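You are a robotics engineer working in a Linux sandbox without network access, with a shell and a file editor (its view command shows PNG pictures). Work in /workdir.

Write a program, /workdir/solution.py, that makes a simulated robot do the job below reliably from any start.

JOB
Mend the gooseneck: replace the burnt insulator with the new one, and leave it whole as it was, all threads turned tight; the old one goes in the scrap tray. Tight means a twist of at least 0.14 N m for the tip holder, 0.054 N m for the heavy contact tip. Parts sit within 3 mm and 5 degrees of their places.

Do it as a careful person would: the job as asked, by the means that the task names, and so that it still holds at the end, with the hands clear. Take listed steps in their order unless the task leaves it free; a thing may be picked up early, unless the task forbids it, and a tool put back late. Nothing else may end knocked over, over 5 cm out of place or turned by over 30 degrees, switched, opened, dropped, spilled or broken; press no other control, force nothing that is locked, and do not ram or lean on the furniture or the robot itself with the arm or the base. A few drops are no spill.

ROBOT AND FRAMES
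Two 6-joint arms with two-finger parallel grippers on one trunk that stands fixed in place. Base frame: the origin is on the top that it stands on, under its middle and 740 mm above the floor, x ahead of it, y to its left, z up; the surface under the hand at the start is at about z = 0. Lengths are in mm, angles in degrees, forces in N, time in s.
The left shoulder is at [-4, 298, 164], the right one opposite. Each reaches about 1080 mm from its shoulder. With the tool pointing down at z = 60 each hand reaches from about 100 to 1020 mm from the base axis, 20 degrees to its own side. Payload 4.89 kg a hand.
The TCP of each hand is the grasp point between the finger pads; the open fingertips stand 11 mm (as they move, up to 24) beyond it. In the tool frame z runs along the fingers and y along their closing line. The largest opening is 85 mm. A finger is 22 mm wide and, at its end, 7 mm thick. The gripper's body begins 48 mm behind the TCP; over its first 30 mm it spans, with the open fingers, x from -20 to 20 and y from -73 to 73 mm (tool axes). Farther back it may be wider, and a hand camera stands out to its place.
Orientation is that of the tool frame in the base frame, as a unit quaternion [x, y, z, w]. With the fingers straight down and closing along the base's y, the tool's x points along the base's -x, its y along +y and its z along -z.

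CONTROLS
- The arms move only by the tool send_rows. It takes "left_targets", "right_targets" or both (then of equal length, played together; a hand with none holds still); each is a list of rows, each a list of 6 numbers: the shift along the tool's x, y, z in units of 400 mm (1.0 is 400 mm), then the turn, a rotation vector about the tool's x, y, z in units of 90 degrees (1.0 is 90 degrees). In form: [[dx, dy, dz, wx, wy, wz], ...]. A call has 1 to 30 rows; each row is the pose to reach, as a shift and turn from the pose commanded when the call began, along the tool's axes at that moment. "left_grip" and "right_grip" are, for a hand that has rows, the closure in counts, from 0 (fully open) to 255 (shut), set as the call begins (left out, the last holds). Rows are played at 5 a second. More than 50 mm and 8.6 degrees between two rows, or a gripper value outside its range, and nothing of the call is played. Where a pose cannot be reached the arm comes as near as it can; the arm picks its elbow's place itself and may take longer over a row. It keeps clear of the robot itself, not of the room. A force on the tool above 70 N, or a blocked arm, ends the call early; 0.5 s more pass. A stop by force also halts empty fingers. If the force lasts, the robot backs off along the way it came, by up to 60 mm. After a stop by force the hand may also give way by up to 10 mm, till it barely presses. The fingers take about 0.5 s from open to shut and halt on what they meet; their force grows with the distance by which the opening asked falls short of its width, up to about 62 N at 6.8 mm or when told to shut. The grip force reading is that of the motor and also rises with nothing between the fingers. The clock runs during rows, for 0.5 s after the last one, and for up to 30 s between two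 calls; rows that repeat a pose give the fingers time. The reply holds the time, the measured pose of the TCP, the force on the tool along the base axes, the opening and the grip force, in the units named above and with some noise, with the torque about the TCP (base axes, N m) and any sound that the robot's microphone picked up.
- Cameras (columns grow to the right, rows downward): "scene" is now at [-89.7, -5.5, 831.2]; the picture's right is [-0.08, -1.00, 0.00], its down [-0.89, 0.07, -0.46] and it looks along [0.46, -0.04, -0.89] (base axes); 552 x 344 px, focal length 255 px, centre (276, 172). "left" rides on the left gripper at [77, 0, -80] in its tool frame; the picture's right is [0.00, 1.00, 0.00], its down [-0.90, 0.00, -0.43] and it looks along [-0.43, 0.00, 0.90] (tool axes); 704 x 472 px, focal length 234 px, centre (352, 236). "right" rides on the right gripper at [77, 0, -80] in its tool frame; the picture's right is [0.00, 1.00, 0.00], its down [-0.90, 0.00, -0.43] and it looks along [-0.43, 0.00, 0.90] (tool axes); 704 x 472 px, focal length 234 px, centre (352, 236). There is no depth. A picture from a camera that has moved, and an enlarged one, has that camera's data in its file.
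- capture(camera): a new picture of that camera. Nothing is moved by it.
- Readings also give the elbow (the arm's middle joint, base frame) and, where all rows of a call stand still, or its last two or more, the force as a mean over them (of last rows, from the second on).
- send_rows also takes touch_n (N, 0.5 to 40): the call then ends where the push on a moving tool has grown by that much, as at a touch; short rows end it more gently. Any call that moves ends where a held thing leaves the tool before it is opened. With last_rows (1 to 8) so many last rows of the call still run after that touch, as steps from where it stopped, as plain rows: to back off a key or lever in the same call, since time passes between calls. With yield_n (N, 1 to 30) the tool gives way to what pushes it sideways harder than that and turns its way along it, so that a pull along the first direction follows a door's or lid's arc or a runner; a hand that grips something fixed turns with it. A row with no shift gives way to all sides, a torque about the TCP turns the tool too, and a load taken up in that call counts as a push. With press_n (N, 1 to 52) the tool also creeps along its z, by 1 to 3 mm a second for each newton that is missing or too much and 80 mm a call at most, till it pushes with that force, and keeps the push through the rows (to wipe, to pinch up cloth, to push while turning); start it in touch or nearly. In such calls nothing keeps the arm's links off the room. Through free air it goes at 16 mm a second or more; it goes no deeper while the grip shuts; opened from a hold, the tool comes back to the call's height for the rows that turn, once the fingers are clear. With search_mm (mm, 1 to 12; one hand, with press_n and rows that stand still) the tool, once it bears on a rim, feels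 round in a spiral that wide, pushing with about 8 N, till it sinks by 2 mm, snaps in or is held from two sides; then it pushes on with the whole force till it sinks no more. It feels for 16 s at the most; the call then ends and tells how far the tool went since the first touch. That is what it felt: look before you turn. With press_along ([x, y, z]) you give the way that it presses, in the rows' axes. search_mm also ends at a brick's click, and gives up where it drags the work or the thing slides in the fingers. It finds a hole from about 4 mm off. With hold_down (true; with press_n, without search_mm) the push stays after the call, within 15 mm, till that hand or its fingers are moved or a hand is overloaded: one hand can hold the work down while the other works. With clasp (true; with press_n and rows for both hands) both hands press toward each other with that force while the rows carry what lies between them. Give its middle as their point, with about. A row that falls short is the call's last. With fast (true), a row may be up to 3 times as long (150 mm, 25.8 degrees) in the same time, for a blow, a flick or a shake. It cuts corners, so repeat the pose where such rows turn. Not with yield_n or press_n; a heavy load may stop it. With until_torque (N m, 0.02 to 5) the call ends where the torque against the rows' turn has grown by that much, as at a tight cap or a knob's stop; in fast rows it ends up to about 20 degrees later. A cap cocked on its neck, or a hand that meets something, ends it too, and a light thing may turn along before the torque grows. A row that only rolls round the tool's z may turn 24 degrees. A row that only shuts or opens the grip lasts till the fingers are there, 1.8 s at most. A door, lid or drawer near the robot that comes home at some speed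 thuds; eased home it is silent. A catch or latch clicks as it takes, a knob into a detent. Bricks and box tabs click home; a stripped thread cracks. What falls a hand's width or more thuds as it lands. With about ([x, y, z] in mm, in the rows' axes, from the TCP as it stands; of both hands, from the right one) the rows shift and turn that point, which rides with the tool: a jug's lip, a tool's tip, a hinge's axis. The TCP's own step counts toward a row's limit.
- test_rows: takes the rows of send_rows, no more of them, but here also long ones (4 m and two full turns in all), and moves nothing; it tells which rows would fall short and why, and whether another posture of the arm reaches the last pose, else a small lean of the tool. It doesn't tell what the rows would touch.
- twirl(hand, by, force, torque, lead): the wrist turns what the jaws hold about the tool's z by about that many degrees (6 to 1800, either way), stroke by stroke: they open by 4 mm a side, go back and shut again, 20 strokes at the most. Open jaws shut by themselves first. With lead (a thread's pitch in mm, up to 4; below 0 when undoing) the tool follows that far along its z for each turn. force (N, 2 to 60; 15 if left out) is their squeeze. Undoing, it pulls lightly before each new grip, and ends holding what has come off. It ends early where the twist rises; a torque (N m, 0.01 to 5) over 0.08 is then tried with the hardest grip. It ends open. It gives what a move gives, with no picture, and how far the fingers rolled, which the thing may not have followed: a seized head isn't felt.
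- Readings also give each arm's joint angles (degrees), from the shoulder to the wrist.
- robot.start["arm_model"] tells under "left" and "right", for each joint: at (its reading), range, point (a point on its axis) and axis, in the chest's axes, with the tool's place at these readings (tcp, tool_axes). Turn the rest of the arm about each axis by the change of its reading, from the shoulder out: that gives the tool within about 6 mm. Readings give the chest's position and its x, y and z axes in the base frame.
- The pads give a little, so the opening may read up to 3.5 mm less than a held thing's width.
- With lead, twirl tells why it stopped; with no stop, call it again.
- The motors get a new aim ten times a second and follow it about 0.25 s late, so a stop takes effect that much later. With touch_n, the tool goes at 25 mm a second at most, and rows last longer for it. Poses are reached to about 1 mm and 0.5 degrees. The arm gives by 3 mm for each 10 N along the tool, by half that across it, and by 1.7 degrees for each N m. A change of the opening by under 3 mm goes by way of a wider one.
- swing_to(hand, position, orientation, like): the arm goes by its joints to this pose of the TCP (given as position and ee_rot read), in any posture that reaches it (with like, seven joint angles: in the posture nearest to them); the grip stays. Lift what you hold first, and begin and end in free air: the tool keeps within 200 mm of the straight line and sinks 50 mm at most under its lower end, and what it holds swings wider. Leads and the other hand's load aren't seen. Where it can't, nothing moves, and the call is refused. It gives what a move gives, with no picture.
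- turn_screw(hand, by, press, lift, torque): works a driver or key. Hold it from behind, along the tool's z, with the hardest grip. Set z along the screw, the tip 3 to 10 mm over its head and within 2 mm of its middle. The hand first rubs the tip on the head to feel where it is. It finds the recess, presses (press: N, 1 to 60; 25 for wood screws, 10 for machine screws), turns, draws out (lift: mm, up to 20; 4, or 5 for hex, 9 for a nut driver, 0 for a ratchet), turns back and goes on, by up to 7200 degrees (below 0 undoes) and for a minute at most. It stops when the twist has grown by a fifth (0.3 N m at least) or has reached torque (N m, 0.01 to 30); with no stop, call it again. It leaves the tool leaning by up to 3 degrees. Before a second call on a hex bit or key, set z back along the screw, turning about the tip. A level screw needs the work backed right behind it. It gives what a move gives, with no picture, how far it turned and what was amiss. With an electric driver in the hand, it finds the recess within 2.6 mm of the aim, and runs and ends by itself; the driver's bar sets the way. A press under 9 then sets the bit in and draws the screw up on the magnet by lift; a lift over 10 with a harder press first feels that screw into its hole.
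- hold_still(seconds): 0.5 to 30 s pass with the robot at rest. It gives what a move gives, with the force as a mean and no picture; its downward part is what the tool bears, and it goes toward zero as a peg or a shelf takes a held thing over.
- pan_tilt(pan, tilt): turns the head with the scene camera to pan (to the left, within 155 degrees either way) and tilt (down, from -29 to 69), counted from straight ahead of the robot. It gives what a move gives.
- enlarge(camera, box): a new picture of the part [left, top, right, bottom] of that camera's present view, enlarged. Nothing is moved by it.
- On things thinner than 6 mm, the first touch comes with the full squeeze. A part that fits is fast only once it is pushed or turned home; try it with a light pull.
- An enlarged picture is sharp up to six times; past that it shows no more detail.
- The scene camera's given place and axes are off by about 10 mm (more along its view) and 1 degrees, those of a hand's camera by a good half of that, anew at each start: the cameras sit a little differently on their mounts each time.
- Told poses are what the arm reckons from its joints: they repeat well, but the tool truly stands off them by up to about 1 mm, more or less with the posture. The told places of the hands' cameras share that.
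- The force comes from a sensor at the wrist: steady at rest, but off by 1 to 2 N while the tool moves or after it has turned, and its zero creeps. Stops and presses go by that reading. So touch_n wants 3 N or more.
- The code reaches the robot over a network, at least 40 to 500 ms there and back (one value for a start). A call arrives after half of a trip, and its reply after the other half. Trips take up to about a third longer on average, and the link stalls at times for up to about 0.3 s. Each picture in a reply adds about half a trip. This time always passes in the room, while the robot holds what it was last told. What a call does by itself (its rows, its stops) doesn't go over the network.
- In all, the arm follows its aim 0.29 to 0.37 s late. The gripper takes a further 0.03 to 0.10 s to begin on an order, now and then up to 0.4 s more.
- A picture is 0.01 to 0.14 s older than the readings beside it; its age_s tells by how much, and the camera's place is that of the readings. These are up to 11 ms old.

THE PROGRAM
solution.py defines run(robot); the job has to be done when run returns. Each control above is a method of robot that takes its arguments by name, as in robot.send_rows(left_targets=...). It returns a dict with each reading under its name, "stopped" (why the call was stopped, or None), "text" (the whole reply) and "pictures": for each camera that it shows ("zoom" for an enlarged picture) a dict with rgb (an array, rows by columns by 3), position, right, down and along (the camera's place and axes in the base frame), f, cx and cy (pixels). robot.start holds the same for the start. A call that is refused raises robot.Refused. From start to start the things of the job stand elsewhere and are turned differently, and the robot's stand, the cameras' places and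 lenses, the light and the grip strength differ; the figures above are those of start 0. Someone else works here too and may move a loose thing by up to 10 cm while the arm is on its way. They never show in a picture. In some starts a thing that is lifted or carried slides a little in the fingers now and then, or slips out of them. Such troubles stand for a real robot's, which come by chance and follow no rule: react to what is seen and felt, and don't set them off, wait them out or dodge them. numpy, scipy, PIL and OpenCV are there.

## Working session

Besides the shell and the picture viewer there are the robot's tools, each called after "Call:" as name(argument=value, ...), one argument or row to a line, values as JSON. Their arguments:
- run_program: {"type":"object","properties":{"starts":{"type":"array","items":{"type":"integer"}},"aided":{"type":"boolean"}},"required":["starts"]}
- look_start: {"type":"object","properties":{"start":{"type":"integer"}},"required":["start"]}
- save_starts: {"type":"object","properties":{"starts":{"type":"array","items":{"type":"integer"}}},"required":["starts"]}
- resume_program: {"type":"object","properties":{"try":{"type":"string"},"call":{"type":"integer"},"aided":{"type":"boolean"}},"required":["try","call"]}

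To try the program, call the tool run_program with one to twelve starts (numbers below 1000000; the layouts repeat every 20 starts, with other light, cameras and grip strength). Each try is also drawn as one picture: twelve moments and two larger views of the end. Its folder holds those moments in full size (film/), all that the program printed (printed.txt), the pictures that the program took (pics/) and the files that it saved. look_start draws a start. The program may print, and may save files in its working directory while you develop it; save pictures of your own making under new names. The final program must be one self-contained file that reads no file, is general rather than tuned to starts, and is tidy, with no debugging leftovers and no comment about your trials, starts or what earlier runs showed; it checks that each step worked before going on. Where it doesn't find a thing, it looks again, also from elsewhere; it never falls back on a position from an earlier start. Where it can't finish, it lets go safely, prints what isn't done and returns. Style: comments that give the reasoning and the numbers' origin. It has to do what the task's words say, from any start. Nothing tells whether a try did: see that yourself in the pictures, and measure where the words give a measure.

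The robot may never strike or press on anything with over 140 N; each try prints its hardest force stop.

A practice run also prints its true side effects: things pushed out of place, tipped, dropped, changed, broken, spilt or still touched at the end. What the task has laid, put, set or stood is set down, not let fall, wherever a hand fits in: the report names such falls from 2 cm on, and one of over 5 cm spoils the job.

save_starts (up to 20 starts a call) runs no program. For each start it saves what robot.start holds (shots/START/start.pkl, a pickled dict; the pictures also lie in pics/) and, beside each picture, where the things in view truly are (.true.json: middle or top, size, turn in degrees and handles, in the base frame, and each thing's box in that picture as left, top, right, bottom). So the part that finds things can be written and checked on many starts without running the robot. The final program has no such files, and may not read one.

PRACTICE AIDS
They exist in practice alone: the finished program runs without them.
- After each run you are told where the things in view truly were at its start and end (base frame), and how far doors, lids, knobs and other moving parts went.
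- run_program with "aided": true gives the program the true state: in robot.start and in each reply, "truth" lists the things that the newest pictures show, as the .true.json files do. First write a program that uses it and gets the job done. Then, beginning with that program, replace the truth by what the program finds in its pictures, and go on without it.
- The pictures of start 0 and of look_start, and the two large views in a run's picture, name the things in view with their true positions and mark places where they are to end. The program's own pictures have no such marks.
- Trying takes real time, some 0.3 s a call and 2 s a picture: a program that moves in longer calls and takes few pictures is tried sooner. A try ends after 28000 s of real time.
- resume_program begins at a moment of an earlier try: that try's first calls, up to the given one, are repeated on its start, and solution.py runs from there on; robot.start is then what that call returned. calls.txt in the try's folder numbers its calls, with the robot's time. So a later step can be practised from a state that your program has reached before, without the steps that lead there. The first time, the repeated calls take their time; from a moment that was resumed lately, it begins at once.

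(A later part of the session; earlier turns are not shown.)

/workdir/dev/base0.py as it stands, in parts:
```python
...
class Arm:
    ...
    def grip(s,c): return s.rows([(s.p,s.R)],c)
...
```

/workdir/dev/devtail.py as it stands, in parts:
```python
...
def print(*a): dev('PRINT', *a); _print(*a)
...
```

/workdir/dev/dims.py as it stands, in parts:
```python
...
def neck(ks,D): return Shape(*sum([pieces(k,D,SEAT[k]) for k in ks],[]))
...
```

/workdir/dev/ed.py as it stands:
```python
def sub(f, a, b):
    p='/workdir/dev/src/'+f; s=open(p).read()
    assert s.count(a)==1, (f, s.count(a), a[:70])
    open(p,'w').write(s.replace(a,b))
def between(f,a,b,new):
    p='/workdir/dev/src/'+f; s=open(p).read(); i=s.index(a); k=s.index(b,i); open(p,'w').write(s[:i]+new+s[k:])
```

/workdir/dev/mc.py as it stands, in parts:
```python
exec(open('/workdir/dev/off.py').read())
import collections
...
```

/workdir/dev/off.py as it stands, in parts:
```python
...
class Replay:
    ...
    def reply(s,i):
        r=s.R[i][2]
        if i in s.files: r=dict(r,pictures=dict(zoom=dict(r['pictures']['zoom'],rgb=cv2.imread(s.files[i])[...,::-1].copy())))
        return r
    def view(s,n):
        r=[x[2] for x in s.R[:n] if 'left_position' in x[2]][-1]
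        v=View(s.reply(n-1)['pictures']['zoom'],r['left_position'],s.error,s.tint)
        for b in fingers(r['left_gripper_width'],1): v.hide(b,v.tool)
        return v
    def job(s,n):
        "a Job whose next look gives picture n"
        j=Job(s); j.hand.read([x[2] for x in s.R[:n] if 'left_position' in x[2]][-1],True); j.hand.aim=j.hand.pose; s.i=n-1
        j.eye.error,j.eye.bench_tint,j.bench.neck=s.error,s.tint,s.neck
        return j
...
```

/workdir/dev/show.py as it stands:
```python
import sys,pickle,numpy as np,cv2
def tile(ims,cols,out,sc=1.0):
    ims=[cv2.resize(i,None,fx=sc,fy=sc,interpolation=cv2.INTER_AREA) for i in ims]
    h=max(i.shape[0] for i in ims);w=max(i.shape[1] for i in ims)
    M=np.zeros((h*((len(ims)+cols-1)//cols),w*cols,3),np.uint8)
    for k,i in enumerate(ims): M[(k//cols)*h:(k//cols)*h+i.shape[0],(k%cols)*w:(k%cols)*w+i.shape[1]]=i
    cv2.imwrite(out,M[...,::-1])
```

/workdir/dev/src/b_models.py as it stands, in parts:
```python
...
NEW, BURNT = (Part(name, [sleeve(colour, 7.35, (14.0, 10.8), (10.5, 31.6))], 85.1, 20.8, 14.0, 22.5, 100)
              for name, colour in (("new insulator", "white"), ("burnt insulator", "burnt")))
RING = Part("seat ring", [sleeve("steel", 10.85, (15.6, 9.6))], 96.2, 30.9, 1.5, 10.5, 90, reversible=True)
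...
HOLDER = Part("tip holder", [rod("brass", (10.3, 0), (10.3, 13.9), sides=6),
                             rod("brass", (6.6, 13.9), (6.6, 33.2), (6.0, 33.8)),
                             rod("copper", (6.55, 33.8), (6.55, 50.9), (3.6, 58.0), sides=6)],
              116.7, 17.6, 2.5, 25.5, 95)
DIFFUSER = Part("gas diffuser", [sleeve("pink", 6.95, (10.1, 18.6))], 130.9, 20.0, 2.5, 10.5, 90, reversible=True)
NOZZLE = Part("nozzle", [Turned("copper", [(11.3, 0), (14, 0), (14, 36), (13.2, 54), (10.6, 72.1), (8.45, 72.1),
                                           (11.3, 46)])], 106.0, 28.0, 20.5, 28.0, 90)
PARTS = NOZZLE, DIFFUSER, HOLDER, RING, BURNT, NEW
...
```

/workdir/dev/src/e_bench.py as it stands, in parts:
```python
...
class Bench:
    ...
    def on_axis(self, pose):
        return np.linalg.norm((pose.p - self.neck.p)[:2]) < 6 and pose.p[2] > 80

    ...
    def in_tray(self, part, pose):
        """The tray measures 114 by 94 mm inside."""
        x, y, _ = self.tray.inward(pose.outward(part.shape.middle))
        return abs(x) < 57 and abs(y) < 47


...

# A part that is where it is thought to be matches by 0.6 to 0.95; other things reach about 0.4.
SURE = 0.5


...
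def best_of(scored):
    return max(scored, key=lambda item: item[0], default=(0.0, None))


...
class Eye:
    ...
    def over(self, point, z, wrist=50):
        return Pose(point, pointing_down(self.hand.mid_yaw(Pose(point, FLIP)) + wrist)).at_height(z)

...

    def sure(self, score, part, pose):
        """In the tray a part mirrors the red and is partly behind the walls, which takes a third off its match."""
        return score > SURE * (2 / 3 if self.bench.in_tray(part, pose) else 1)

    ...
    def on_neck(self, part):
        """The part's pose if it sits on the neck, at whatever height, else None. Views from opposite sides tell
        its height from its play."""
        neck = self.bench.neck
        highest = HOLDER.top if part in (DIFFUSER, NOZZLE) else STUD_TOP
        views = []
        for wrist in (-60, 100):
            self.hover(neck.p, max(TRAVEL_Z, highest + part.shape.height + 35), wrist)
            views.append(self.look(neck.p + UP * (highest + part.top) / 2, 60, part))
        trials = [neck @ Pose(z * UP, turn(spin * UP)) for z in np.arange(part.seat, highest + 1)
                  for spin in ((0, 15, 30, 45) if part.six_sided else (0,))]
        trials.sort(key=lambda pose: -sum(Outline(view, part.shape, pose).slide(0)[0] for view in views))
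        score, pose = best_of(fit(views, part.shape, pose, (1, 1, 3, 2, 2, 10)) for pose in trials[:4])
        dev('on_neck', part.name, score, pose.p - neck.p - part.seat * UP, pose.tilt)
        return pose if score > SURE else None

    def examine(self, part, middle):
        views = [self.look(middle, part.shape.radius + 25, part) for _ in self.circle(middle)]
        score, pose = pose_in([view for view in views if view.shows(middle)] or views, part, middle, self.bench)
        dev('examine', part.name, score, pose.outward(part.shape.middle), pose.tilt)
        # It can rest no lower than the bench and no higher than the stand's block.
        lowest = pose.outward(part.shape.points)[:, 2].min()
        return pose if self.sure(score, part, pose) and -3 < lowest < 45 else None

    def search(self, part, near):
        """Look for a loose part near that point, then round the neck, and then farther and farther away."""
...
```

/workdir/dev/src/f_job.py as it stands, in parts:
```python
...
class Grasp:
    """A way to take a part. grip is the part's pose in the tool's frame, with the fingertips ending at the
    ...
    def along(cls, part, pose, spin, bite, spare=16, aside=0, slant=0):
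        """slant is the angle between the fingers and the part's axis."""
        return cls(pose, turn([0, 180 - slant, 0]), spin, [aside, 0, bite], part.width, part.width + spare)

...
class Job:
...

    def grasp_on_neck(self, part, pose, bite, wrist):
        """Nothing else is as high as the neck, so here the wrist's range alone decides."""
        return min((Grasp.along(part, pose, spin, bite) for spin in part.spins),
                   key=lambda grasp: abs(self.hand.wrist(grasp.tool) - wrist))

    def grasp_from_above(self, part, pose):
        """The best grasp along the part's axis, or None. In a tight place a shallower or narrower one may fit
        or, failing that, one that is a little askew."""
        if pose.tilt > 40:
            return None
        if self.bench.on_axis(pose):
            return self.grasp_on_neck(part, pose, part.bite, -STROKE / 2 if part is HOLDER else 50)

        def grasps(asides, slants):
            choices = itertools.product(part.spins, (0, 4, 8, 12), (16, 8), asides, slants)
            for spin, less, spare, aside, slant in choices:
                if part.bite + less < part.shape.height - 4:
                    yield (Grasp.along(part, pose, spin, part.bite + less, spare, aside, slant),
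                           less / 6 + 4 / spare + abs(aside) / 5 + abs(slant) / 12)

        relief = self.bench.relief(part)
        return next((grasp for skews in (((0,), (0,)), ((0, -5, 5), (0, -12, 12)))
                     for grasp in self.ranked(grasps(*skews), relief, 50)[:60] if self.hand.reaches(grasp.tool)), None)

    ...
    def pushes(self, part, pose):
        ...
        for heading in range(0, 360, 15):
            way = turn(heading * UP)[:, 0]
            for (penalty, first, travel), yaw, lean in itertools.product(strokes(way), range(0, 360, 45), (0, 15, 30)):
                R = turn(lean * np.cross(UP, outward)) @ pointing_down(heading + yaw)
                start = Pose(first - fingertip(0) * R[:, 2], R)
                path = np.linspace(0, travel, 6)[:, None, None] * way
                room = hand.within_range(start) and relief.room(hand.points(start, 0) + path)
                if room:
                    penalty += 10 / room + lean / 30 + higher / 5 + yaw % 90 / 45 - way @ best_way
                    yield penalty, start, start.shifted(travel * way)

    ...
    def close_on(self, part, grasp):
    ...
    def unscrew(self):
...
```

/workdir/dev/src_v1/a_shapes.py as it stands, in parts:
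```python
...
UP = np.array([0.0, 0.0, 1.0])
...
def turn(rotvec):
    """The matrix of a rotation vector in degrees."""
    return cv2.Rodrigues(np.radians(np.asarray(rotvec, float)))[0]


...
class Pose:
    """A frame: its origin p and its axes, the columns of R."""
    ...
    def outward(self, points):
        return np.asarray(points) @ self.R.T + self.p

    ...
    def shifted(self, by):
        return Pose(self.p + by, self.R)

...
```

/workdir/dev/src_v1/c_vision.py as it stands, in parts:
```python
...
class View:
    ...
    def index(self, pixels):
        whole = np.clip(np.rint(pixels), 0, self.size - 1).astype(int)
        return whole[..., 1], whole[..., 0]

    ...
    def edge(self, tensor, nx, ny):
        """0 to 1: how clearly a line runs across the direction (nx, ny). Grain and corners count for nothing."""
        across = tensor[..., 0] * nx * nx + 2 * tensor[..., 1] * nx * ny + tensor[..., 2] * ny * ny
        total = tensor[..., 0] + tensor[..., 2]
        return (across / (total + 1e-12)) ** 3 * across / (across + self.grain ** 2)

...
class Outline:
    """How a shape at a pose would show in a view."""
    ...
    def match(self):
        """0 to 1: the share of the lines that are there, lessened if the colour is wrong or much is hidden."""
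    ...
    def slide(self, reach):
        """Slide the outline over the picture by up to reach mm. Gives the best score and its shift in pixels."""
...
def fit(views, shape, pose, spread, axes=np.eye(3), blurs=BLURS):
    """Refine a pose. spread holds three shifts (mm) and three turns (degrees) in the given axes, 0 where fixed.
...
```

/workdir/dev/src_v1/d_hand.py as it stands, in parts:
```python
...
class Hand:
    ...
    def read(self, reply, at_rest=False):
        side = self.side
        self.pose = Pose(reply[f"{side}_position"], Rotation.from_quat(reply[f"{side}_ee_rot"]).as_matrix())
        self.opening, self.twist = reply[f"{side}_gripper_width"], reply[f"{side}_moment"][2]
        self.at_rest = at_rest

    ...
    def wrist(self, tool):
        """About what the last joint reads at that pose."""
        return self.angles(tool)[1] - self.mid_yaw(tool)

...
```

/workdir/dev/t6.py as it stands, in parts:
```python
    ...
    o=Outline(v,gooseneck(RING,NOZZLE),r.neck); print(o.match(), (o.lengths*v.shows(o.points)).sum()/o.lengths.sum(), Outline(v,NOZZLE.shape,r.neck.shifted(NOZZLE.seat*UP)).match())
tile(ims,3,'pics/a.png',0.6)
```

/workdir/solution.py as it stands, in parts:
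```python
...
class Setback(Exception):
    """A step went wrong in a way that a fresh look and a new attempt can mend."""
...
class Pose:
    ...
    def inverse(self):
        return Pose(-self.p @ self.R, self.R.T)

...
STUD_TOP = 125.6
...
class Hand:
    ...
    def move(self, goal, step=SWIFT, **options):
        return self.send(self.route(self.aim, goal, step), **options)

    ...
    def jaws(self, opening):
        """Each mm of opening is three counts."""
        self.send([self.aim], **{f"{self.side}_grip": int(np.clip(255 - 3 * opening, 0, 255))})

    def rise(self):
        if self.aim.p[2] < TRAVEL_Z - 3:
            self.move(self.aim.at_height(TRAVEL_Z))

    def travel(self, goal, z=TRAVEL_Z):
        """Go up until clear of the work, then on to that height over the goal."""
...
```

```bash
cd /workdir && awk '/STEP take off the seat/{f=1} f' runs/025_start78/log.txt | head -24 | cut -c1-170; cat > /tmp/v.py <<'EOF'
exec(open('/workdir/dev/off.py').read())
r=Replay('025_start78'); ks=sorted(r.files)[-6:]; print(ks)
tile([r.reply(k)['pictures']['zoom']['rgb'] for k in ks[2:]],2,'pics/a.png',0.9)
EOF
python /tmp/v.py; for s in 75 76; do echo == $s; awk '/TESTDROP/{f=1} f' runs/025_start$s/log.txt | grep -E "TESTDROP|examine|nudge|closed|PRINT|set " | cut -c1-150; done
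```

```text
[147 262s] STEP take off the seat ring
[152 268s] confirm seat ring 0.78 [-0.26  0.3   0.  ]   T[250.0, -100.0, 101.0] 0
[156 274s] confirm seat ring 0.82 [ 0.2 -0.2  0. ]   T[250.0, -100.0, 101.0] 0
[158 278s] closed seat ring 30.30 [ 0.42  0.59 -0.47] 45.99 [ 0.  0. -1.] 0.00 46.90 [-0.    0.   25.17]
[161 284s] PRINT Setback: stopped in row 1 (left hand): the held thing left the tool; the commanded pose is now the measured one
[172 305s] on_neck seat ring 0.53 [-0.5  -0.95 13.25] 3.42   T[249.0, -102.0, 117.0] 29
[177 313s] confirm seat ring 0.38 [ 1.54 -1.57  0.  ]   T[249.0, -102.0, 117.0] 29
[177 313s] PRINT Setback: the seat ring is not where it was
[187 333s] on_neck seat ring 0.52 [-0.34 -1.13 13.23] 3.21   T[249.0, -102.0, 117.0] 29
[192 341s] confirm seat ring 0.40 [ 1.5  -0.84  0.  ]   T[249.0, -102.0, 117.0] 29
[192 341s] PRINT Setback: the seat ring is not where it was
[202 361s] on_neck seat ring 0.53 [-0.13 -1.05 13.67] 2.57   T[249.0, -102.0, 117.0] 29
[207 369s] confirm seat ring 0.42 [ 1.1  -1.17  0.  ]   T[249.0, -102.0, 117.0] 29
[207 369s] PRINT Setback: the seat ring is not where it was
[217 390s] on_neck seat ring 0.52 [-0.47 -1.03 13.46] 3.31   T[249.0, -102.0, 117.0] 29
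[222 398s] confirm seat ring 0.41 [ 1.41 -1.03  0.  ]   T[249.0, -102.0, 117.0] 29
[222 398s] PRINT Setback: the seat ring is not where it was
[232 418s] on_neck seat ring 0.54 [-0.3  -1.02 13.32] 2.47   T[249.0, -102.0, 117.0] 29
[237 426s] confirm seat ring 0.37 [ 1.57 -1.35  0.  ]   T[249.0, -102.0, 117.0] 29
[237 426s] PRINT Setback: the seat ring is not where it was
[247 446s] on_neck seat ring 0.53 [-0.4  -1.09 13.3 ] 3.44   T[249.0, -102.0, 117.0] 29
[252 454s] confirm seat ring 0.38 [ 1.5  -1.45  0.  ]   T[249.0, -102.0, 117.0] 29
[252 454s] PRINT Setback: the seat ring is not where it was
[262 474s] on_neck seat ring 0.52 [-0.21 -1.02 13.36] 2.84   T[249.0, -102.0, 117.0] 29
[243, 246, 251, 258, 261, 266]
== 75
[249 418s] TESTDROP seat ring tray [216.5 112.6 100. ]
[252 423s] PRINT Setback: test drop seat ring tray
[280 468s] examine seat ring 0.45 [294.36 314.88 -10.29] 81.33   T[225.0, 96.0, 15.0] 157
[292 490s] examine seat ring 0.40 [230.85 356.55  14.98] 82.98   T[225.0, 96.0, 15.0] 157
[303 510s] examine seat ring 0.45 [220.8  306.31  31.19] 83.14   T[225.0, 96.0, 15.0] 157
[315 532s] examine seat ring 0.37 [277.79 357.98 -11.9 ] 83.41   T[225.0, 96.0, 15.0] 157
[332 563s] examine seat ring 0.34 [ 363.65 -233.6    27.17] 87.89   T[225.0, 96.0, 15.0] 157
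[344 585s] examine seat ring 0.52 [224.48  96.25  14.9 ] 23.05   T[225.0, 96.0, 15.0] 157
[358 610s] closed seat ring 30.70 [-0.38  0.77 -0.34] 44.95 [ 0.  0. -1.] 23.05 38.90 [-0.    0.   25.17]
[389 665s] closed tip holder 17.70 [-0.42  0.22 -0.13] 62.17 [ 0.  0. -1.] 0.00 33.60 [-0.    0.   26.92]
[459 798s] closed gas diffuser 20.00 [ 0.38  0.08 -0.24] 59.70 [ 0.  0. -1.] 0.00 36.00 [-0.    0.   26.84]
[490 855s] closed nozzle 28.10 [-0.23  0.39  0.1 ] 53.65 [ 0.  0. -1.] 0.00 44.00 [-0.   0.  44.4]
[493 862s] TESTDROP nozzle carry [ 308.4 -138.5  245.4]
[495 866s] PRINT Setback: test drop nozzle carry
[523 912s] examine nozzle 0.82 [306.01  11.67  13.83] 90.62   T[306.0, 12.0, 14.0] 90
[538 938s] closed nozzle 72.00 [-0.1   0.08  0.22] -59.16 [0. 1. 0.] 20.01 82.10 [ -0.   -36.05   9.84]
[550 959s] set nozzle [-0.71  0.3  -0.27] 179.99
[574 986s] PRINT Setback: the nozzle is not where it was
[603 1038s] examine nozzle 0.84 [ 311.89 -229.47   27.13] 90.53   T[312.0, -230.0, 27.0] 90
[618 1067s] closed nozzle 27.60 [ 0.29 -0.04  0.05] 153.45 [ 0.82  0.   -0.57] 35.53 36.00 [-26.38   0.    35.04]
[631 1096s] set nozzle [-0.09  0.63  0.11] 125.43
[646 1124s] closed nozzle 27.60 [ 0.31 -0.24 -0.2 ] 53.06 [ 0.  0. -1.] 0.00 44.00 [-0.   0.  44.4]
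[672 1174s] PRINT The gooseneck is mended and the burnt insulator is in the scrap tray.
== 76
[280 466s] TESTDROP tip holder tray [284.   29.5 100.3]
[283 471s] PRINT Setback: test drop tip holder tray
[311 522s] examine tip holder 0.56 [253.7   54.92  12.33] 94.69   T[266.0, 50.0, 13.0] 95
[339 566s] examine burnt insulator 0.78 [218.66  41.95  19.8 ] 0.00   T[220.0, 42.0, 20.0] 0
[354 595s] closed tip holder 13.30 [-0.36  0.35 -0.23] 17.59 [1.   0.   0.09] 0.31 28.60 [-24.88   0.    16.29]
[366 617s] set tip holder [0.45 0.13 0.57] 179.95
[386 642s] closed tip holder 13.30 [-0.47  0.43 -0.47] 158.46 [ 0.87  0.   -0.5 ] 35.02 28.60 [-22.08   0.    37.24]
[402 666s] set tip holder [ 0.42 -0.44  1.38] 120.04
[417 691s] closed tip holder 17.70 [-0.37 -0.58 -0.11] 75.12 [ 0.  0. -1.] 0.00 33.60 [-0.    0.   26.92]
[487 824s] closed gas diffuser 19.70 [-0.19 -0.36 -0.14] 61.75 [ 0.  0. -1.] 0.00 36.00 [-0.    0.   26.84]
[518 882s] closed nozzle 27.50 [ 0.63  0.22 -0.1 ] 46.21 [ 0.  0. -1.] 0.00 44.00 [-0.   0.  44.4]
[521 888s] TESTDROP nozzle carry [ 264.7 -123.6  244.8]
[523 891s] PRINT Setback: test drop nozzle carry
[551 935s] examine nozzle 0.87 [ 332.61 -150.74   14.12] 89.62   T[334.0, -151.0, 14.0] 90
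[573 962s] closed nozzle 27.50 [0.97 0.63 0.04] 1.04 [ 0.91  0.   -0.42] 31.31 36.00 [-24.53   0.    37.54]
[593 989s] set nozzle [ 0.15 -0.25  0.13] 114.69
[608 1017s] closed nozzle 28.10 [ 0.    0.21 -0.32] 67.43 [ 0.  0. -1.] 0.00 44.00 [-0.   0.  48.4]
[634 1069s] PRINT The gooseneck is mended and the burnt insulator is in the scrap tray.
```

View /workdir/pics/a.png

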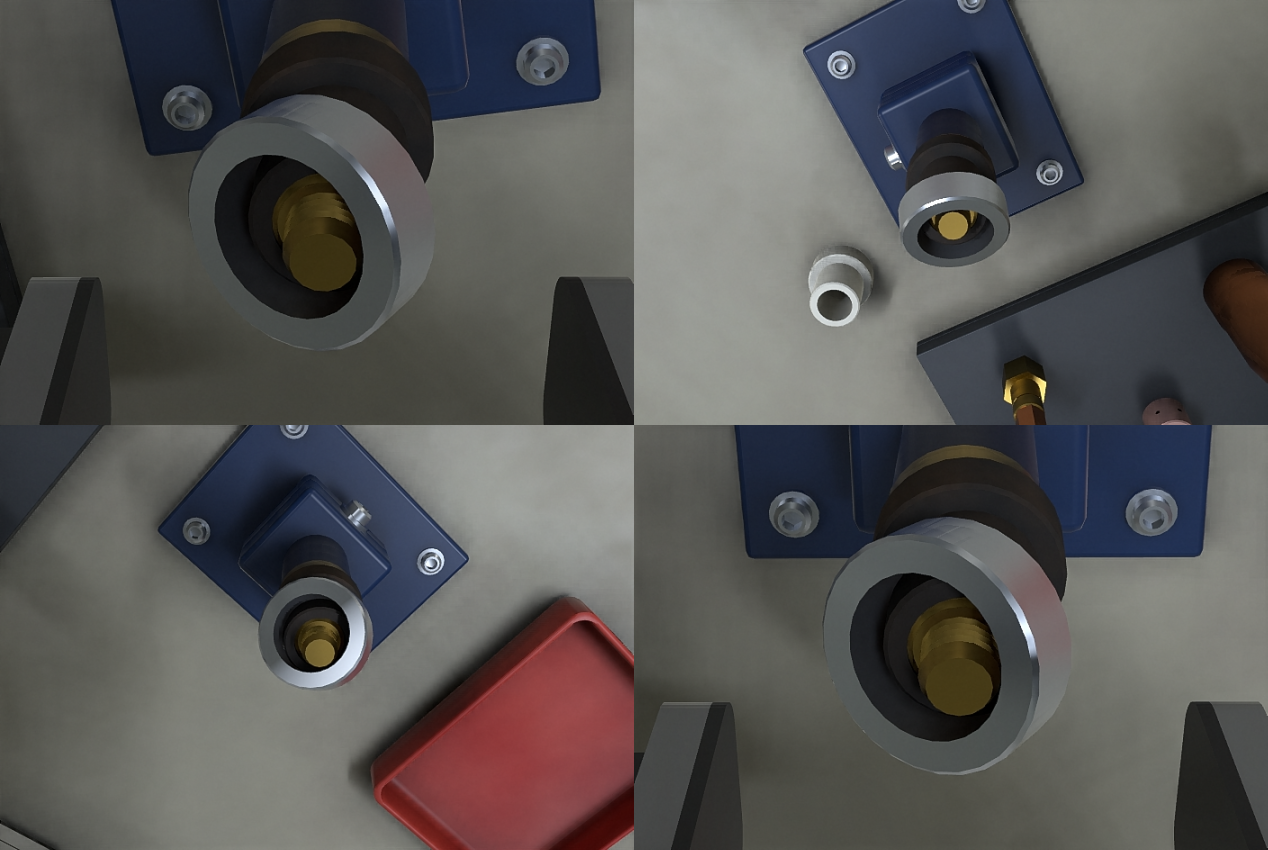

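```bash
cd /workdir && cat > /tmp/e.py <<'EOF'
exec(open('/workdir/dev/ed.py').read())
sub('f_job.py','''                    penalty += 10 / room + lean / 30 + higher / 5 + yaw % 90 / 45 - way @ best_way
''','''                    penalty += 10 / room + lean / 30 + yaw % 90 / 45 - way @ best_way
''')
between('e_bench.py','        trials = [neck @ Pose(z * UP, turn(spin * UP))',"        dev('on_neck'",'''
        def best_fit(turns, step, slack, spread):
            trials = [neck @ Pose(z * UP, R) for z in np.arange(part.seat, highest + 1, step) for R in turns]
            trials.sort(key=lambda trial: -sum(Outline(view, part.shape, trial).slide(slack)[0] for view in views))
            return best_of(fit(views, part.shape, trial, spread) for trial in trials[:4])

        spins = (0, 15, 30, 45) if part.six_sided else (0,)
        score, pose = best_fit([turn(spin * UP) for spin in spins], 1, 0, (1, 1, 3, 2, 2, 10))
        if score < SURE or pose.p[2] > part.seat + 3:
            # Off its seat it may hang cocked on an edge. So much freedom always fits a little better, hence the 15 %.
            cocked = best_fit([turn(yaw * UP) @ turn([tilt, 0, 0]) for tilt in (12, 28) for yaw in range(0, 360, 45)],
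                              2, 1, (4, 4, 4, 15, 15, 10))
            dev('cocked', score, cocked[0], cocked[1].tilt)
            if cocked[0] > 1.15 * max(score, SURE):
                score, pose = cocked
''')
sub('e_bench.py','''[:2]) < 6 and pose.p[2] > 80''','''[:2]) < 10 and pose.p[2] > NEW.seat - 5''')
between('f_job.py','    def grasp_on_neck(self','    def grasp_from_above','''    def grasp_on_neck(self, part, pose, bite, wrist):
        """Nothing else is as high as the neck, so here the wrist's range alone decides.
        A round part that hangs cocked is taken by its two level sides, with the hand upright."""
        grasps = [Grasp.along(part, pose, spin, bite) for spin in part.spins]
        if pose.tilt > 6 and not part.six_sided:
            grasps = [Grasp.along(part, pose, pose.upper_side + spin, bite, slant=slant)
                      for spin, slant in ((0, -pose.tilt), (180, pose.tilt))]
        return min(grasps, key=lambda grasp: abs(self.hand.wrist(grasp.tool) - wrist))

''')
EOF
python /tmp/e.py; cat > /tmp/t.py <<'EOF'
exec(open('/workdir/dev/off.py').read())
import re
NM={p.name:p for p in PARTS}
def replay_on_neck(run,n,part,below):
    r=Replay(run); ks=[k for k in sorted(r.files) if k<n][-2:]
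    j=r.job(ks[0]+1); it=iter(ks)
    def hover(*a):
        k=next(it); j.hand.read([x[2] for x in r.R[:k+1] if 'left_position' in x[2]][-1],True); r.i=k
    j.eye.hover=hover
    for p in below: j.bench.places[p]=j.bench.neck.shifted(p.seat*UP)
    t=time.time(); pose=j.eye.on_neck(part); return j,pose,time.time()-t
j,pose,t=replay_on_neck('025_start78',172,RING,[BURNT]); print(t,pose.outward(RING.shape.middle))
for w in (50,-100): g=j.grasp_on_neck(RING,pose,1.5,w); print(g.tool.tilt,g.tool.p,j.hand.wrist(g.tool))
stack=[NEW,RING,HOLDER,DIFFUSER,NOZZLE]
for f in sorted(glob.glob('runs/02[145]_*/log.txt')):
    seen=set()
    for l in open(f):
        m=re.match(r'\[(\d+) \d+s\] on_neck (\D+) ([\d.]+) ',l)
        if m and float(m[3])<0.5 and m[2] not in seen and len(seen)<2:
            seen.add(m[2]); p=NM[m[2]]; print(f.split('/')[1],m[2],end=': ')
            _d=dev
            def dev(*a):
                if a[0]=='cocked': _d(*a)
            replay_on_neck(f.split('/')[1],int(m[1]),p,stack[:stack.index(p)] if p in stack else []); dev=_d
EOF
timeout 570 python /tmp/t.py
cat runs/0{17,18,19,20,21,24,25}_*/log.txt | grep "examine" | python -c "
import sys,re,numpy as np,collections
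T=collections.defaultdict(list);F=collections.defaultdict(list)
for l in sys.stdin:
    m=re.search(r'examine (\D+) ([\d.]+) \[([^\]]*)\].*T\[([^\]]*)\]',l)
    if m: (T if np.linalg.norm(np.array(m[3].split(),float)-np.array(m[4].split(','),float))<16 else F)[m[1]].append(float(m[2]))
for k in T: print(k,'true',sorted(T[k])[:9],'false',sorted(F[k])[-6:])"
```

```text
cocked 0.53 0.91 29.54
on_neck seat ring 0.91 [-0.04  0.11 16.5 ] 29.54
1.1977384090423584 [ 249.38 -101.85  116.88]
120.91198949573867 [ 244.37 -119.84  126.17] -35.61958743835038
120.91198949573867 [ 244.37 -119.84  126.17] -35.61958743835038
021_start43 gas diffuser: cocked 0.12 0.21 28.97
021_start43 tip holder: cocked 0.14 0.21 9.98
021_start47 tip holder: cocked 0.14 0.21 9.84
021_start47 seat ring: cocked 0.21 0.22 19.36
021_start50 nozzle: cocked 0.08 0.14 8.07
021_start50 tip holder: cocked 0.11 0.23 12.19
021_start52 gas diffuser: cocked 0.09 0.12 21.76
021_start52 tip holder: cocked 0.12 0.22 28.28
021_start54 gas diffuser: cocked 0.08 0.09 32.44
021_start54 tip holder: cocked 0.11 0.18 11.42
021_start57 gas diffuser: cocked 0.09 0.12 24.49
021_start57 seat ring: cocked 0.23 0.26 19.91
024_start60 new insulator: cocked 0.11 0.15 30.40
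024_start60 seat ring: cocked 0.32 0.42 20.95
024_start61 new insulator: cocked 0.13 0.15 27.30
024_start61 nozzle: cocked 0.08 0.13 10.03
024_start63 gas diffuser: cocked 0.08 0.10 25.34
024_start64 new insulator: cocked 0.11 0.14 30.68
024_start64 tip holder: cocked 0.10 0.20 12.17
024_start66 new insulator: cocked 0.12 0.13 25.41
024_start66 gas diffuser: cocked 0.09 0.08 18.56
024_start69 seat ring: cocked 0.34 0.43 20.83
024_start69 gas diffuser: cocked 0.09 0.13 26.10
024_start70 new insulator: cocked 0.09 0.15 29.90
024_start73 seat ring: cocked 0.34 0.39 12.14
024_start73 nozzle: cocked 0.08 0.14 11.93
025_start60 new insulator: cocked 0.12 0.13 28.33
025_start60 seat ring: cocked 0.33 0.42 21.03
025_start64 tip holder: cocked 0.12 0.20 10.75
025_start64 nozzle: cocked 0.07 0.11 9.45
025_start66 new insulator: cocked 0.11 0.14 25.49
025_start66 gas diffuser: cocked 0.08 0.09 22.87
025_start70 new insulator: cocked 0.08 0.14 32.04
025_start70 seat ring: cocked 0.23 0.28 13.14
025_start75 seat ring: cocked 0.29 0.31 10.53
025_start75 nozzle: cocked 0.12 0.16 12.87
025_start76 tip holder: cocked 0.13 0.23 13.04
025_start76 burnt insulator: cocked 0.21 0.14 12.97
025_start77 gas diffuser: cocked 0.08 0.11 31.69
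025_start77 nozzle: cocked 0.08 0.13 9.79
new insulator true [0.67, 0.68, 0.69, 0.7, 0.7, 0.7, 0.7, 0.7, 0.71] false [0.49]
seat ring true [0.39, 0.43, 0.44, 0.52, 0.71, 0.77, 0.8, 0.83, 0.83] false [0.43, 0.45, 0.45, 0.47, 0.49, 0.5]
gas diffuser true [0.55, 0.59, 0.59, 0.6, 0.6, 0.6, 0.61, 0.64, 0.64] false []
tip holder true [0.56, 0.71, 0.74, 0.76, 0.77, 0.77, 0.78, 0.78, 0.8] false []
burnt insulator true [0.69, 0.7, 0.72, 0.74, 0.74, 0.74, 0.75, 0.76, 0.77] false []
nozzle true [0.43, 0.43, 0.44, 0.5, 0.59, 0.73, 0.74, 0.75, 0.76] false []
```

```bash
cd /workdir && cat > /tmp/e.py <<'EOF'
exec(open('/workdir/dev/ed.py').read())
sub('f_job.py','((0, -pose.tilt), (180, pose.tilt))','((0, pose.tilt), (180, -pose.tilt))')
sub('e_bench.py','''    def sure(self, score, part, pose):
''','''    def sure(self, score, part, pose, least=SURE):
''')
sub('e_bench.py','score > SURE * (2 / 3 if self.bench.in_tray(part, pose) else 1)','score > (2 / 3 * SURE if self.bench.in_tray(part, pose) else least)')
sub('e_bench.py','return pose if self.sure(score, part, pose) and','return pose if self.sure(score, part, pose, SURE_TILTED) and')
sub('e_bench.py','''other things reach about 0.4.
SURE = 0.5
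''','''other things reach about 0.4,
# or 0.5 if the fit is free to tilt the shape.
SURE, SURE_TILTED = 0.5, 0.57
''')
sub('e_bench.py','if cocked[0] > 1.15 * max(score, SURE):','if cocked[0] > max(1.15 * score, SURE_TILTED):')
EOF
python /tmp/e.py; sed -i '/^stack=/,$d' /tmp/t.py; python /tmp/t.py
cat > dev/drop3.py <<'EOF'


# ---- test: let parts fall back on the neck
_done = set(); _rng = []
def _r(self):
    if not _rng: _rng.append(np.random.default_rng(int(abs(sum(self.robot.start['pictures']['scene']['position'])) * 1000)))
    return _rng[0]
def _let(self, part, what):
    hand = self.hand
    dev('TESTDROP', part.name, what, hand.pose.p)
    hand.jaws(hand.opening + 10)
    hand.rise()
    hand.jaws(0)
    raise Setback(f'test drop {part.name}')
_take = Job.take
def _drop_take(self, part, grasp):
    hand, r = self.hand, _r(self)
    if (part, 0) in _done or not self.bench.on_axis(self.bench.places[part]): return _take(self, part, grasp)
    _done.add((part, 0))
    self.close_on(part, grasp)
    if part is HOLDER: self.unscrew()
    self.held = part
    free = (HOLDER.top if part in (DIFFUSER, NOZZLE) else STUD_TOP) - part.seat
    h = r.uniform(15, free + 15)
    hand.move(hand.aim.shifted(15 * UP), 3)
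    hand.move(hand.aim.shifted((h - 15) * UP), 10)
    if h > free + 2: hand.move(Pose(hand.aim.p + [*r.normal(0, 1.5, 2), 0], turn([*r.normal(0, 4, 2), 0]) @ hand.aim.R))
    _let(self, part, f'lift {h:.0f}')
Job.take = _drop_take
_slide = Job.slide_on
def _drop_slide_on(self, part):
    hand, r = self.hand, _r(self)
    first = (part, 1) not in _done
    _done.add((part, 1)); _done.add((part, 0))
    if not first or r.random() > 0.45: return _slide(self, part)
    entry = HOLDER.top if part in (DIFFUSER, NOZZLE) else STUD_TOP
    tool = Pose(self.bench.neck.p + [*r.normal(0, 1.5, 2), entry + r.uniform(3, 25)], self.eye.over(self.bench.neck.p, entry).R @ self.grip.R) @ self.grip.inverse()
    hand.travel(tool); hand.move(tool)
    _let(self, part, 'over')
Job.slide_on = _drop_slide_on
EOF
cat >> /tmp/lint.py <<'EOF'
import symtable,builtins
top=symtable.symtable(src,'s','exec'); G={s.get_name() for s in top.get_symbols() if s.is_assigned() or s.is_imported() or s.is_namespace()}
def walk(t):
    for s in t.get_symbols():
        if s.is_global() and s.is_referenced() and s.get_name() not in G and not hasattr(builtins,s.get_name()): print('UNDEFINED',t.get_name(),s.get_name())
    for c in t.get_children(): walk(c)
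walk(top)
EOF
cp /tmp/lint.py dev/lint.py; python dev/build.py final; awk 'length>120{print FILENAME": "FNR": "length": "$0}' solution.py; python dev/lint.py; timeout 300 python dev/mc.py 1 6 v tray ring diffuser; python dev/build.py dev dev/drop3.py
```

```text
cocked 0.53 0.91 29.54
on_neck seat ring 0.91 [-0.04  0.11 16.5 ] 29.54
1.2598164081573486 [ 249.38 -101.85  116.88]
180.0 [ 249.81 -100.28  137.67] 130.51121518455693
179.99999999999997 [ 249.81 -100.28  137.67] -49.488784815443104
1667 lines
never used __matmul__
1758 lines
Traceback (most recent call last):
  File "/workdir/dev/mc.py", line 56, in <module>
    j,steps=scene(part); p0=j.bench.places[part]
            ~~~~~^^^^^^
  File "/workdir/dev/mc.py", line 35, in scene
    if b.in_tray(part): break
       ~~~~~~~~~^^^^^^
TypeError: Bench.in_tray() missing 1 required positional argument: 'pose'
```

Call:
run_program(
  starts=[78,80,83,85,86,89],
  aided=true,
)

```text
start 78: the program ran to its end; ended at 403 s after 228 calls; force stops 0; side effects: none; picture: runs/026_start78/film.png
truly, at the start (base frame, mm): new insulator middle [176.0, -144.0, 16.0], turned 68.0 degrees; nozzle seat ring middle [250.0, -100.0, 101.0], turned -90.0 degrees; heavy contact tip middle [250.0, -100.0, 159.0], turned -90.0 degrees; long nozzle middle [250.0, -100.0, 142.0], turned -90.0 degrees; burnt insulator middle [250.0, -100.0, 101.0], turned -90.0 degrees; neck scrap top [250.0, 40.0, 4.0], turned -90.0 degrees; leaflet middle [541.0, -75.0, 133.0], turned -81.0 degrees; parts board middle [275.0, -250.0, 7.0], turned -90.0 degrees; knurled nut middle [450.0, 195.0, 8.0], turned -90.0 degrees
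truly, at the end (base frame, mm): new insulator middle [176.0, -144.0, 16.0], turned 68.0 degrees; nozzle seat ring middle [250.0, -100.0, 101.0], turned -90.0 degrees; long nozzle middle [248.0, -100.0, 155.0], turned -87.0 degrees; burnt insulator middle [250.0, -100.0, 101.0], turned -90.0 degrees; neck scrap top [250.0, 40.0, 4.0], turned -90.0 degrees; scrap tray middle [250.0, 40.0, 13.0], turned -90.0 degrees; parts board middle [275.0, -250.0, 7.0], turned -90.0 degrees; leaflet middle [541.0, -75.0, 133.0], turned -81.0 degrees; rubber spacer middle [395.0, 195.0, 6.0], turned -90.0 degrees; knurled nut middle [450.0, 195.0, 8.0], turned -90.0 degrees; fan guard middle [265.0, 275.0, 9.0], turned -90.0 degrees; rubber spacer middle [395.0, 250.0, 6.0], turned -90.0 degrees
Setback: test drop nozzle
Setback: the nozzle is not where it was
Setback: the nozzle is not where it was
Setback: the nozzle is not where it was
Stopped: the nozzle was not found. Not done: take off the nozzle; take off the gas diffuser; take off the tip holder; take off the seat ring; take off the burnt insulator; put on the new insulator; put on the seat ring; put on the tip holder; tighten the contact tip; put on the gas diffuser; put on the nozzle; see that the burnt insulator is in the scrap tray

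start 80: the program ran to its end; ended at 1073 s after 741 calls; force stops 0; side effects: none; picture: runs/026_start80/film.png
truly, at the start (base frame, mm): new insulator middle [387.0, -167.0, 16.0], turned -149.0 degrees; nozzle seat ring middle [300.0, -100.0, 101.0], turned -90.0 degrees; heavy contact tip middle [300.0, -100.0, 159.0], turned -90.0 degrees; long nozzle middle [300.0, -100.0, 142.0], turned -90.0 degrees; burnt insulator middle [300.0, -100.0, 101.0], turned -90.0 degrees; neck scrap top [300.0, 40.0, 4.0], turned -90.0 degrees; knurled nut middle [500.0, 195.0, 8.0], turned -90.0 degrees; rubber spacer middle [445.0, 195.0, 6.0], turned -90.0 degrees; leaflet middle [594.0, -200.0, 133.0], turned -98.0 degrees; scrap tray middle [300.0, 40.0, 13.0], turned -90.0 degrees; knurled nut middle [500.0, 250.0, 8.0], turned -90.0 degrees; rubber spacer middle [445.0, 250.0, 6.0], turned -90.0 degrees
truly, at the end (base frame, mm): new insulator middle [300.0, -100.0, 101.0], turned -81.0 degrees; nozzle seat ring middle [300.0, -100.0, 101.0], turned 31.0 degrees; heavy contact tip middle [300.0, -100.0, 159.0], turned 82.0 degrees; long nozzle middle [301.0, -100.0, 142.0], turned -86.0 degrees; burnt insulator middle [304.0, 40.0, 20.0], turned -91.0 degrees; neck scrap top [303.0, 40.0, 4.0], turned -89.0 degrees; scrap tray middle [303.0, 40.0, 13.0], turned -89.0 degrees; parts board middle [325.0, -250.0, 7.0], turned -90.0 degrees; leaflet middle [594.0, -200.0, 133.0], turned -98.0 degrees
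Setback: test drop nozzle
Setback: test drop gas diffuser
Setback: test drop tip holder
Setback: test drop seat ring
Setback: test drop burnt insulator
Setback: the fingers missed the seat ring
Setback: test drop tip holder
The gooseneck is mended and the burnt insulator is in the scrap tray.

start 83: the program ran to its end; ended at 1326 s after 727 calls; force stops 0; side effects: none; picture: runs/026_start83/film.png
truly, at the start (base frame, mm): new insulator middle [244.0, -8.0, 16.0], turned 122.0 degrees; nozzle seat ring middle [300.0, -50.0, 101.0], turned -90.0 degrees; long nozzle middle [300.0, -50.0, 142.0], turned -90.0 degrees; burnt insulator middle [300.0, -50.0, 101.0], turned -90.0 degrees; neck scrap top [300.0, 90.0, 4.0], turned -90.0 degrees; leaflet middle [583.0, -94.0, 133.0], turned -82.0 degrees; knurled nut middle [500.0, 245.0, 8.0], turned -90.0 degrees; knurled nut middle [500.0, 300.0, 8.0], turned -90.0 degrees; knurled nut middle [500.0, 355.0, 8.0], turned -90.0 degrees; parts board middle [325.0, -200.0, 7.0], turned -90.0 degrees; rubber spacer middle [445.0, 245.0, 6.0], turned -90.0 degrees; rubber spacer middle [445.0, 300.0, 6.0], turned -90.0 degrees; knurled nut middle [500.0, 410.0, 8.0], turned -90.0 degrees; rubber spacer middle [445.0, 355.0, 6.0], turned -90.0 degrees; rubber spacer middle [445.0, 410.0, 6.0], turned -90.0 degrees; thermo sensor middle [490.0, 475.0, 18.0], turned -90.0 degrees
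truly, at the end (base frame, mm): new insulator middle [300.0, -49.0, 101.0], turned 118.0 degrees; nozzle seat ring middle [301.0, -49.0, 101.0], turned -102.0 degrees; heavy contact tip middle [300.0, -50.0, 159.0], turned -96.0 degrees; long nozzle middle [301.0, -50.0, 142.0], turned -88.0 degrees; burnt insulator middle [300.0, 90.0, 20.0], turned -91.0 degrees; neck scrap top [300.0, 90.0, 4.0], turned -90.0 degrees; scrap tray middle [300.0, 90.0, 13.0], turned -90.0 degrees; parts board middle [325.0, -201.0, 7.0], turned -90.0 degrees; leaflet middle [583.0, -94.0, 133.0], turned -82.0 degrees
Setback: test drop nozzle
Setback: test drop gas diffuser
Setback: test drop tip holder
Setback: test drop seat ring
Setback: test drop burnt insulator
Setback: test drop tip holder
Setback: test drop gas diffuser
The gooseneck is mended and the burnt insulator is in the scrap tray.

start 85: the program ran to its end; ended at 980 s after 613 calls; force stops 0; side effects: none; picture: runs/026_start85/film.png
truly, at the start (base frame, mm): new insulator middle [303.0, -9.0, 24.0], turned -96.0 degrees; nozzle seat ring middle [300.0, -50.0, 101.0], turned -90.0 degrees; heavy contact tip middle [300.0, -50.0, 159.0], turned -90.0 degrees; long nozzle middle [300.0, -50.0, 142.0], turned -90.0 degrees; burnt insulator middle [300.0, -50.0, 101.0], turned -90.0 degrees; neck scrap top [300.0, 90.0, 4.0], turned -90.0 degrees; leaflet middle [552.0, -163.0, 133.0], turned -92.0 degrees; parts board middle [325.0, -200.0, 7.0], turned -90.0 degrees; knurled nut middle [500.0, 245.0, 8.0], turned -90.0 degrees; rubber spacer middle [445.0, 245.0, 6.0], turned -90.0 degrees
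truly, at the end (base frame, mm): new insulator middle [300.0, -50.0, 101.0], turned -179.0 degrees; nozzle seat ring middle [300.0, -50.0, 101.0], turned -77.0 degrees; heavy contact tip middle [300.0, -50.0, 159.0], turned -154.0 degrees; long nozzle middle [301.0, -50.0, 142.0], turned -92.0 degrees; burnt insulator middle [301.0, 91.0, 20.0], turned -117.0 degrees; neck scrap top [300.0, 91.0, 4.0], turned -90.0 degrees; scrap tray middle [300.0, 91.0, 13.0], turned -90.0 degrees; parts board middle [325.0, -200.0, 7.0], turned -90.0 degrees; leaflet middle [552.0, -163.0, 133.0], turned -92.0 degrees
Setback: test drop nozzle
Setback: test drop gas diffuser
Setback: test drop tip holder
Setback: test drop seat ring
Setback: test drop burnt insulator
Setback: test drop gas diffuser
The gooseneck is mended and the burnt insulator is in the scrap tray.

start 86: the program ran to its end; ended at 623 s after 402 calls; force stops 0; side effects: neck ring is still touched; picture: runs/026_start86/film.png
truly, at the start (base frame, mm): new insulator middle [306.0, -97.0, 24.0], turned 145.0 degrees; nozzle seat ring middle [300.0, -50.0, 101.0], turned -90.0 degrees; heavy contact tip middle [300.0, -50.0, 159.0], turned -90.0 degrees; long nozzle middle [300.0, -50.0, 142.0], turned -90.0 degrees; burnt insulator middle [300.0, -50.0, 101.0], turned -90.0 degrees; neck scrap top [300.0, 90.0, 4.0], turned -90.0 degrees; leaflet middle [584.0, -94.0, 133.0], turned -101.0 degrees; knurled nut middle [500.0, 245.0, 8.0], turned -90.0 degrees; rubber spacer middle [445.0, 245.0, 6.0], turned -90.0 degrees; scrap tray middle [300.0, 90.0, 13.0], turned -90.0 degrees; knurled nut middle [500.0, 300.0, 8.0], turned -90.0 degrees; rubber spacer middle [445.0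, 300.0, 6.0], turned -90.0 degrees; parts board middle [325.0, -200.0, 7.0], turned -90.0 degrees; knurled nut middle [500.0, 355.0, 8.0], turned -90.0 degrees; rubber spacer middle [445.0, 355.0, 6.0], turned -90.0 degrees; fan guard middle [315.0, 325.0, 9.0], turned -90.0 degrees
truly, at the end (base frame, mm): new insulator middle [301.0, -50.0, 101.0], turned 62.0 degrees; nozzle seat ring middle [300.0, -50.0, 229.0], turned -101.0 degrees; gas diffuser middle [330.0, -220.0, 23.0], turned -91.0 degrees; tip holder middle [221.0, -162.0, 9.0], turned 69.0 degrees; heavy contact tip middle [230.0, -138.0, 6.0], turned 69.0 degrees; long nozzle middle [379.0, -171.0, 49.0], turned -89.0 degrees; burnt insulator middle [301.0, 90.0, 20.0], turned -91.0 degrees; neck scrap top [300.0, 90.0, 4.0], turned -90.0 degrees; scrap tray middle [300.0, 90.0, 13.0], turned -90.0 degrees; parts board middle [325.0, -200.0, 7.0], turned -90.0 degrees; leaflet middle [584.0, -94.0, 133.0], turned -101.0 degrees; rubber spacer middle [445.0, 245.0, 6.0], turned -90.0 degrees; knurled nut middle [500.0, 245.0, 8.0], turned -90.0 degrees; rubber spacer middle [445.0, 300.0, 6.0], turned -90.0 degrees; fan guard middle [315.0, 325.0, 9.0], turned -90.0 degrees
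Setback: test drop nozzle
Setback: test drop gas diffuser
Setback: test drop tip holder
Setback: test drop seat ring
Setback: test drop burnt insulator
Setback: test drop seat ring
Setback: the seat ring has shifted in the fingers
Setback: there is no room to set the seat ring down
Setback: there is no room to set the seat ring down
Setback: there is no room to set the seat ring down
Setback: there is no room to set the seat ring down
Setback: there is no room to set the seat ring down
Setback: there is no room to set the seat ring down
Stopped: one step went wrong again and again. Not done: put on the seat ring; put on the tip holder; tighten the contact tip; put on the gas diffuser; put on the nozzle; see that the burnt insulator is in the scrap tray
Setback: there is no room to set the seat ring down
Setback: there is no room to set the seat ring down
Setback: there is no room to set the seat ring down
Setback: there is no room to set the seat ring down
Setback: there is no room to set the seat ring down
Setback: there is no room to set the seat ring down
Setback: there is no room to set the seat ring down
Setback: there is no room to set the seat ring down
The hand could not be cleared.

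start 89: the program ran to its end; ended at 866 s after 630 calls; force stops 0; side effects: none; picture: runs/026_start89/film.png
truly, at the start (base frame, mm): new insulator middle [373.0, -135.0, 16.0], turned -157.0 degrees; nozzle seat ring middle [300.0, -150.0, 101.0], turned -90.0 degrees; heavy contact tip middle [300.0, -150.0, 159.0], turned -90.0 degrees; long nozzle middle [300.0, -150.0, 142.0], turned -90.0 degrees; burnt insulator middle [300.0, -150.0, 101.0], turned -90.0 degrees; neck scrap top [300.0, -10.0, 4.0], turned -90.0 degrees; leaflet middle [613.0, -173.0, 133.0], turned -94.0 degrees; knurled nut middle [500.0, 145.0, 8.0], turned -90.0 degrees; rubber spacer middle [445.0, 145.0, 6.0], turned -90.0 degrees; scrap tray middle [300.0, -10.0, 13.0], turned -90.0 degrees; knurled nut middle [500.0, 200.0, 8.0], turned -90.0 degrees; rubber spacer middle [445.0, 200.0, 6.0], turned -90.0 degrees
truly, at the end (base frame, mm): new insulator middle [300.0, -150.0, 101.0], turned -134.0 degrees; nozzle seat ring middle [273.0, -76.0, 5.0], turned -61.0 degrees; gas diffuser middle [329.0, -320.0, 23.0], turned -90.0 degrees; tip holder middle [191.0, -201.0, 9.0], turned -149.0 degrees; heavy contact tip middle [213.0, -188.0, 6.0], turned -149.0 degrees; long nozzle middle [380.0, -269.0, 49.0], turned -80.0 degrees; burnt insulator middle [300.0, -9.0, 20.0], turned -88.0 degrees; neck scrap top [300.0, -9.0, 4.0], turned -90.0 degrees; scrap tray middle [300.0, -9.0, 13.0], turned -90.0 degrees; parts board middle [325.0, -300.0, 7.0], turned -90.0 degrees; rubber spacer middle [445.0, 145.0, 6.0], turned -90.0 degrees; leaflet middle [613.0, -173.0, 133.0], turned -94.0 degrees; fan guard middle [315.0, 225.0, 9.0], turned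 -90.0 degrees; knurled nut middle [500.0, 145.0, 8.0], turned -90.0 degrees; rubber spacer middle [445.0, 200.0, 6.0], turned -90.0 degrees; knurled nut middle [500.0, 200.0, 8.0], turned -90.0 degrees
Setback: test drop nozzle
Setback: test drop gas diffuser
Setback: test drop tip holder
Setback: test drop seat ring
Setback: test drop burnt insulator
Setback: the seat ring is not where it was
Setback: the seat ring is not where it was
Setback: the seat ring is not where it was
Setback: the seat ring is not where it was
Setback: the seat ring is not where it was
Setback: the seat ring is not where it was
Setback: the seat ring is not where it was
Setback: the seat ring is not where it was
Stopped: one step went wrong again and again. Not done: put on the seat ring; put on the tip holder; tighten the contact tip; put on the gas diffuser; put on the nozzle; see that the burnt insulator is in the scrap tray
```

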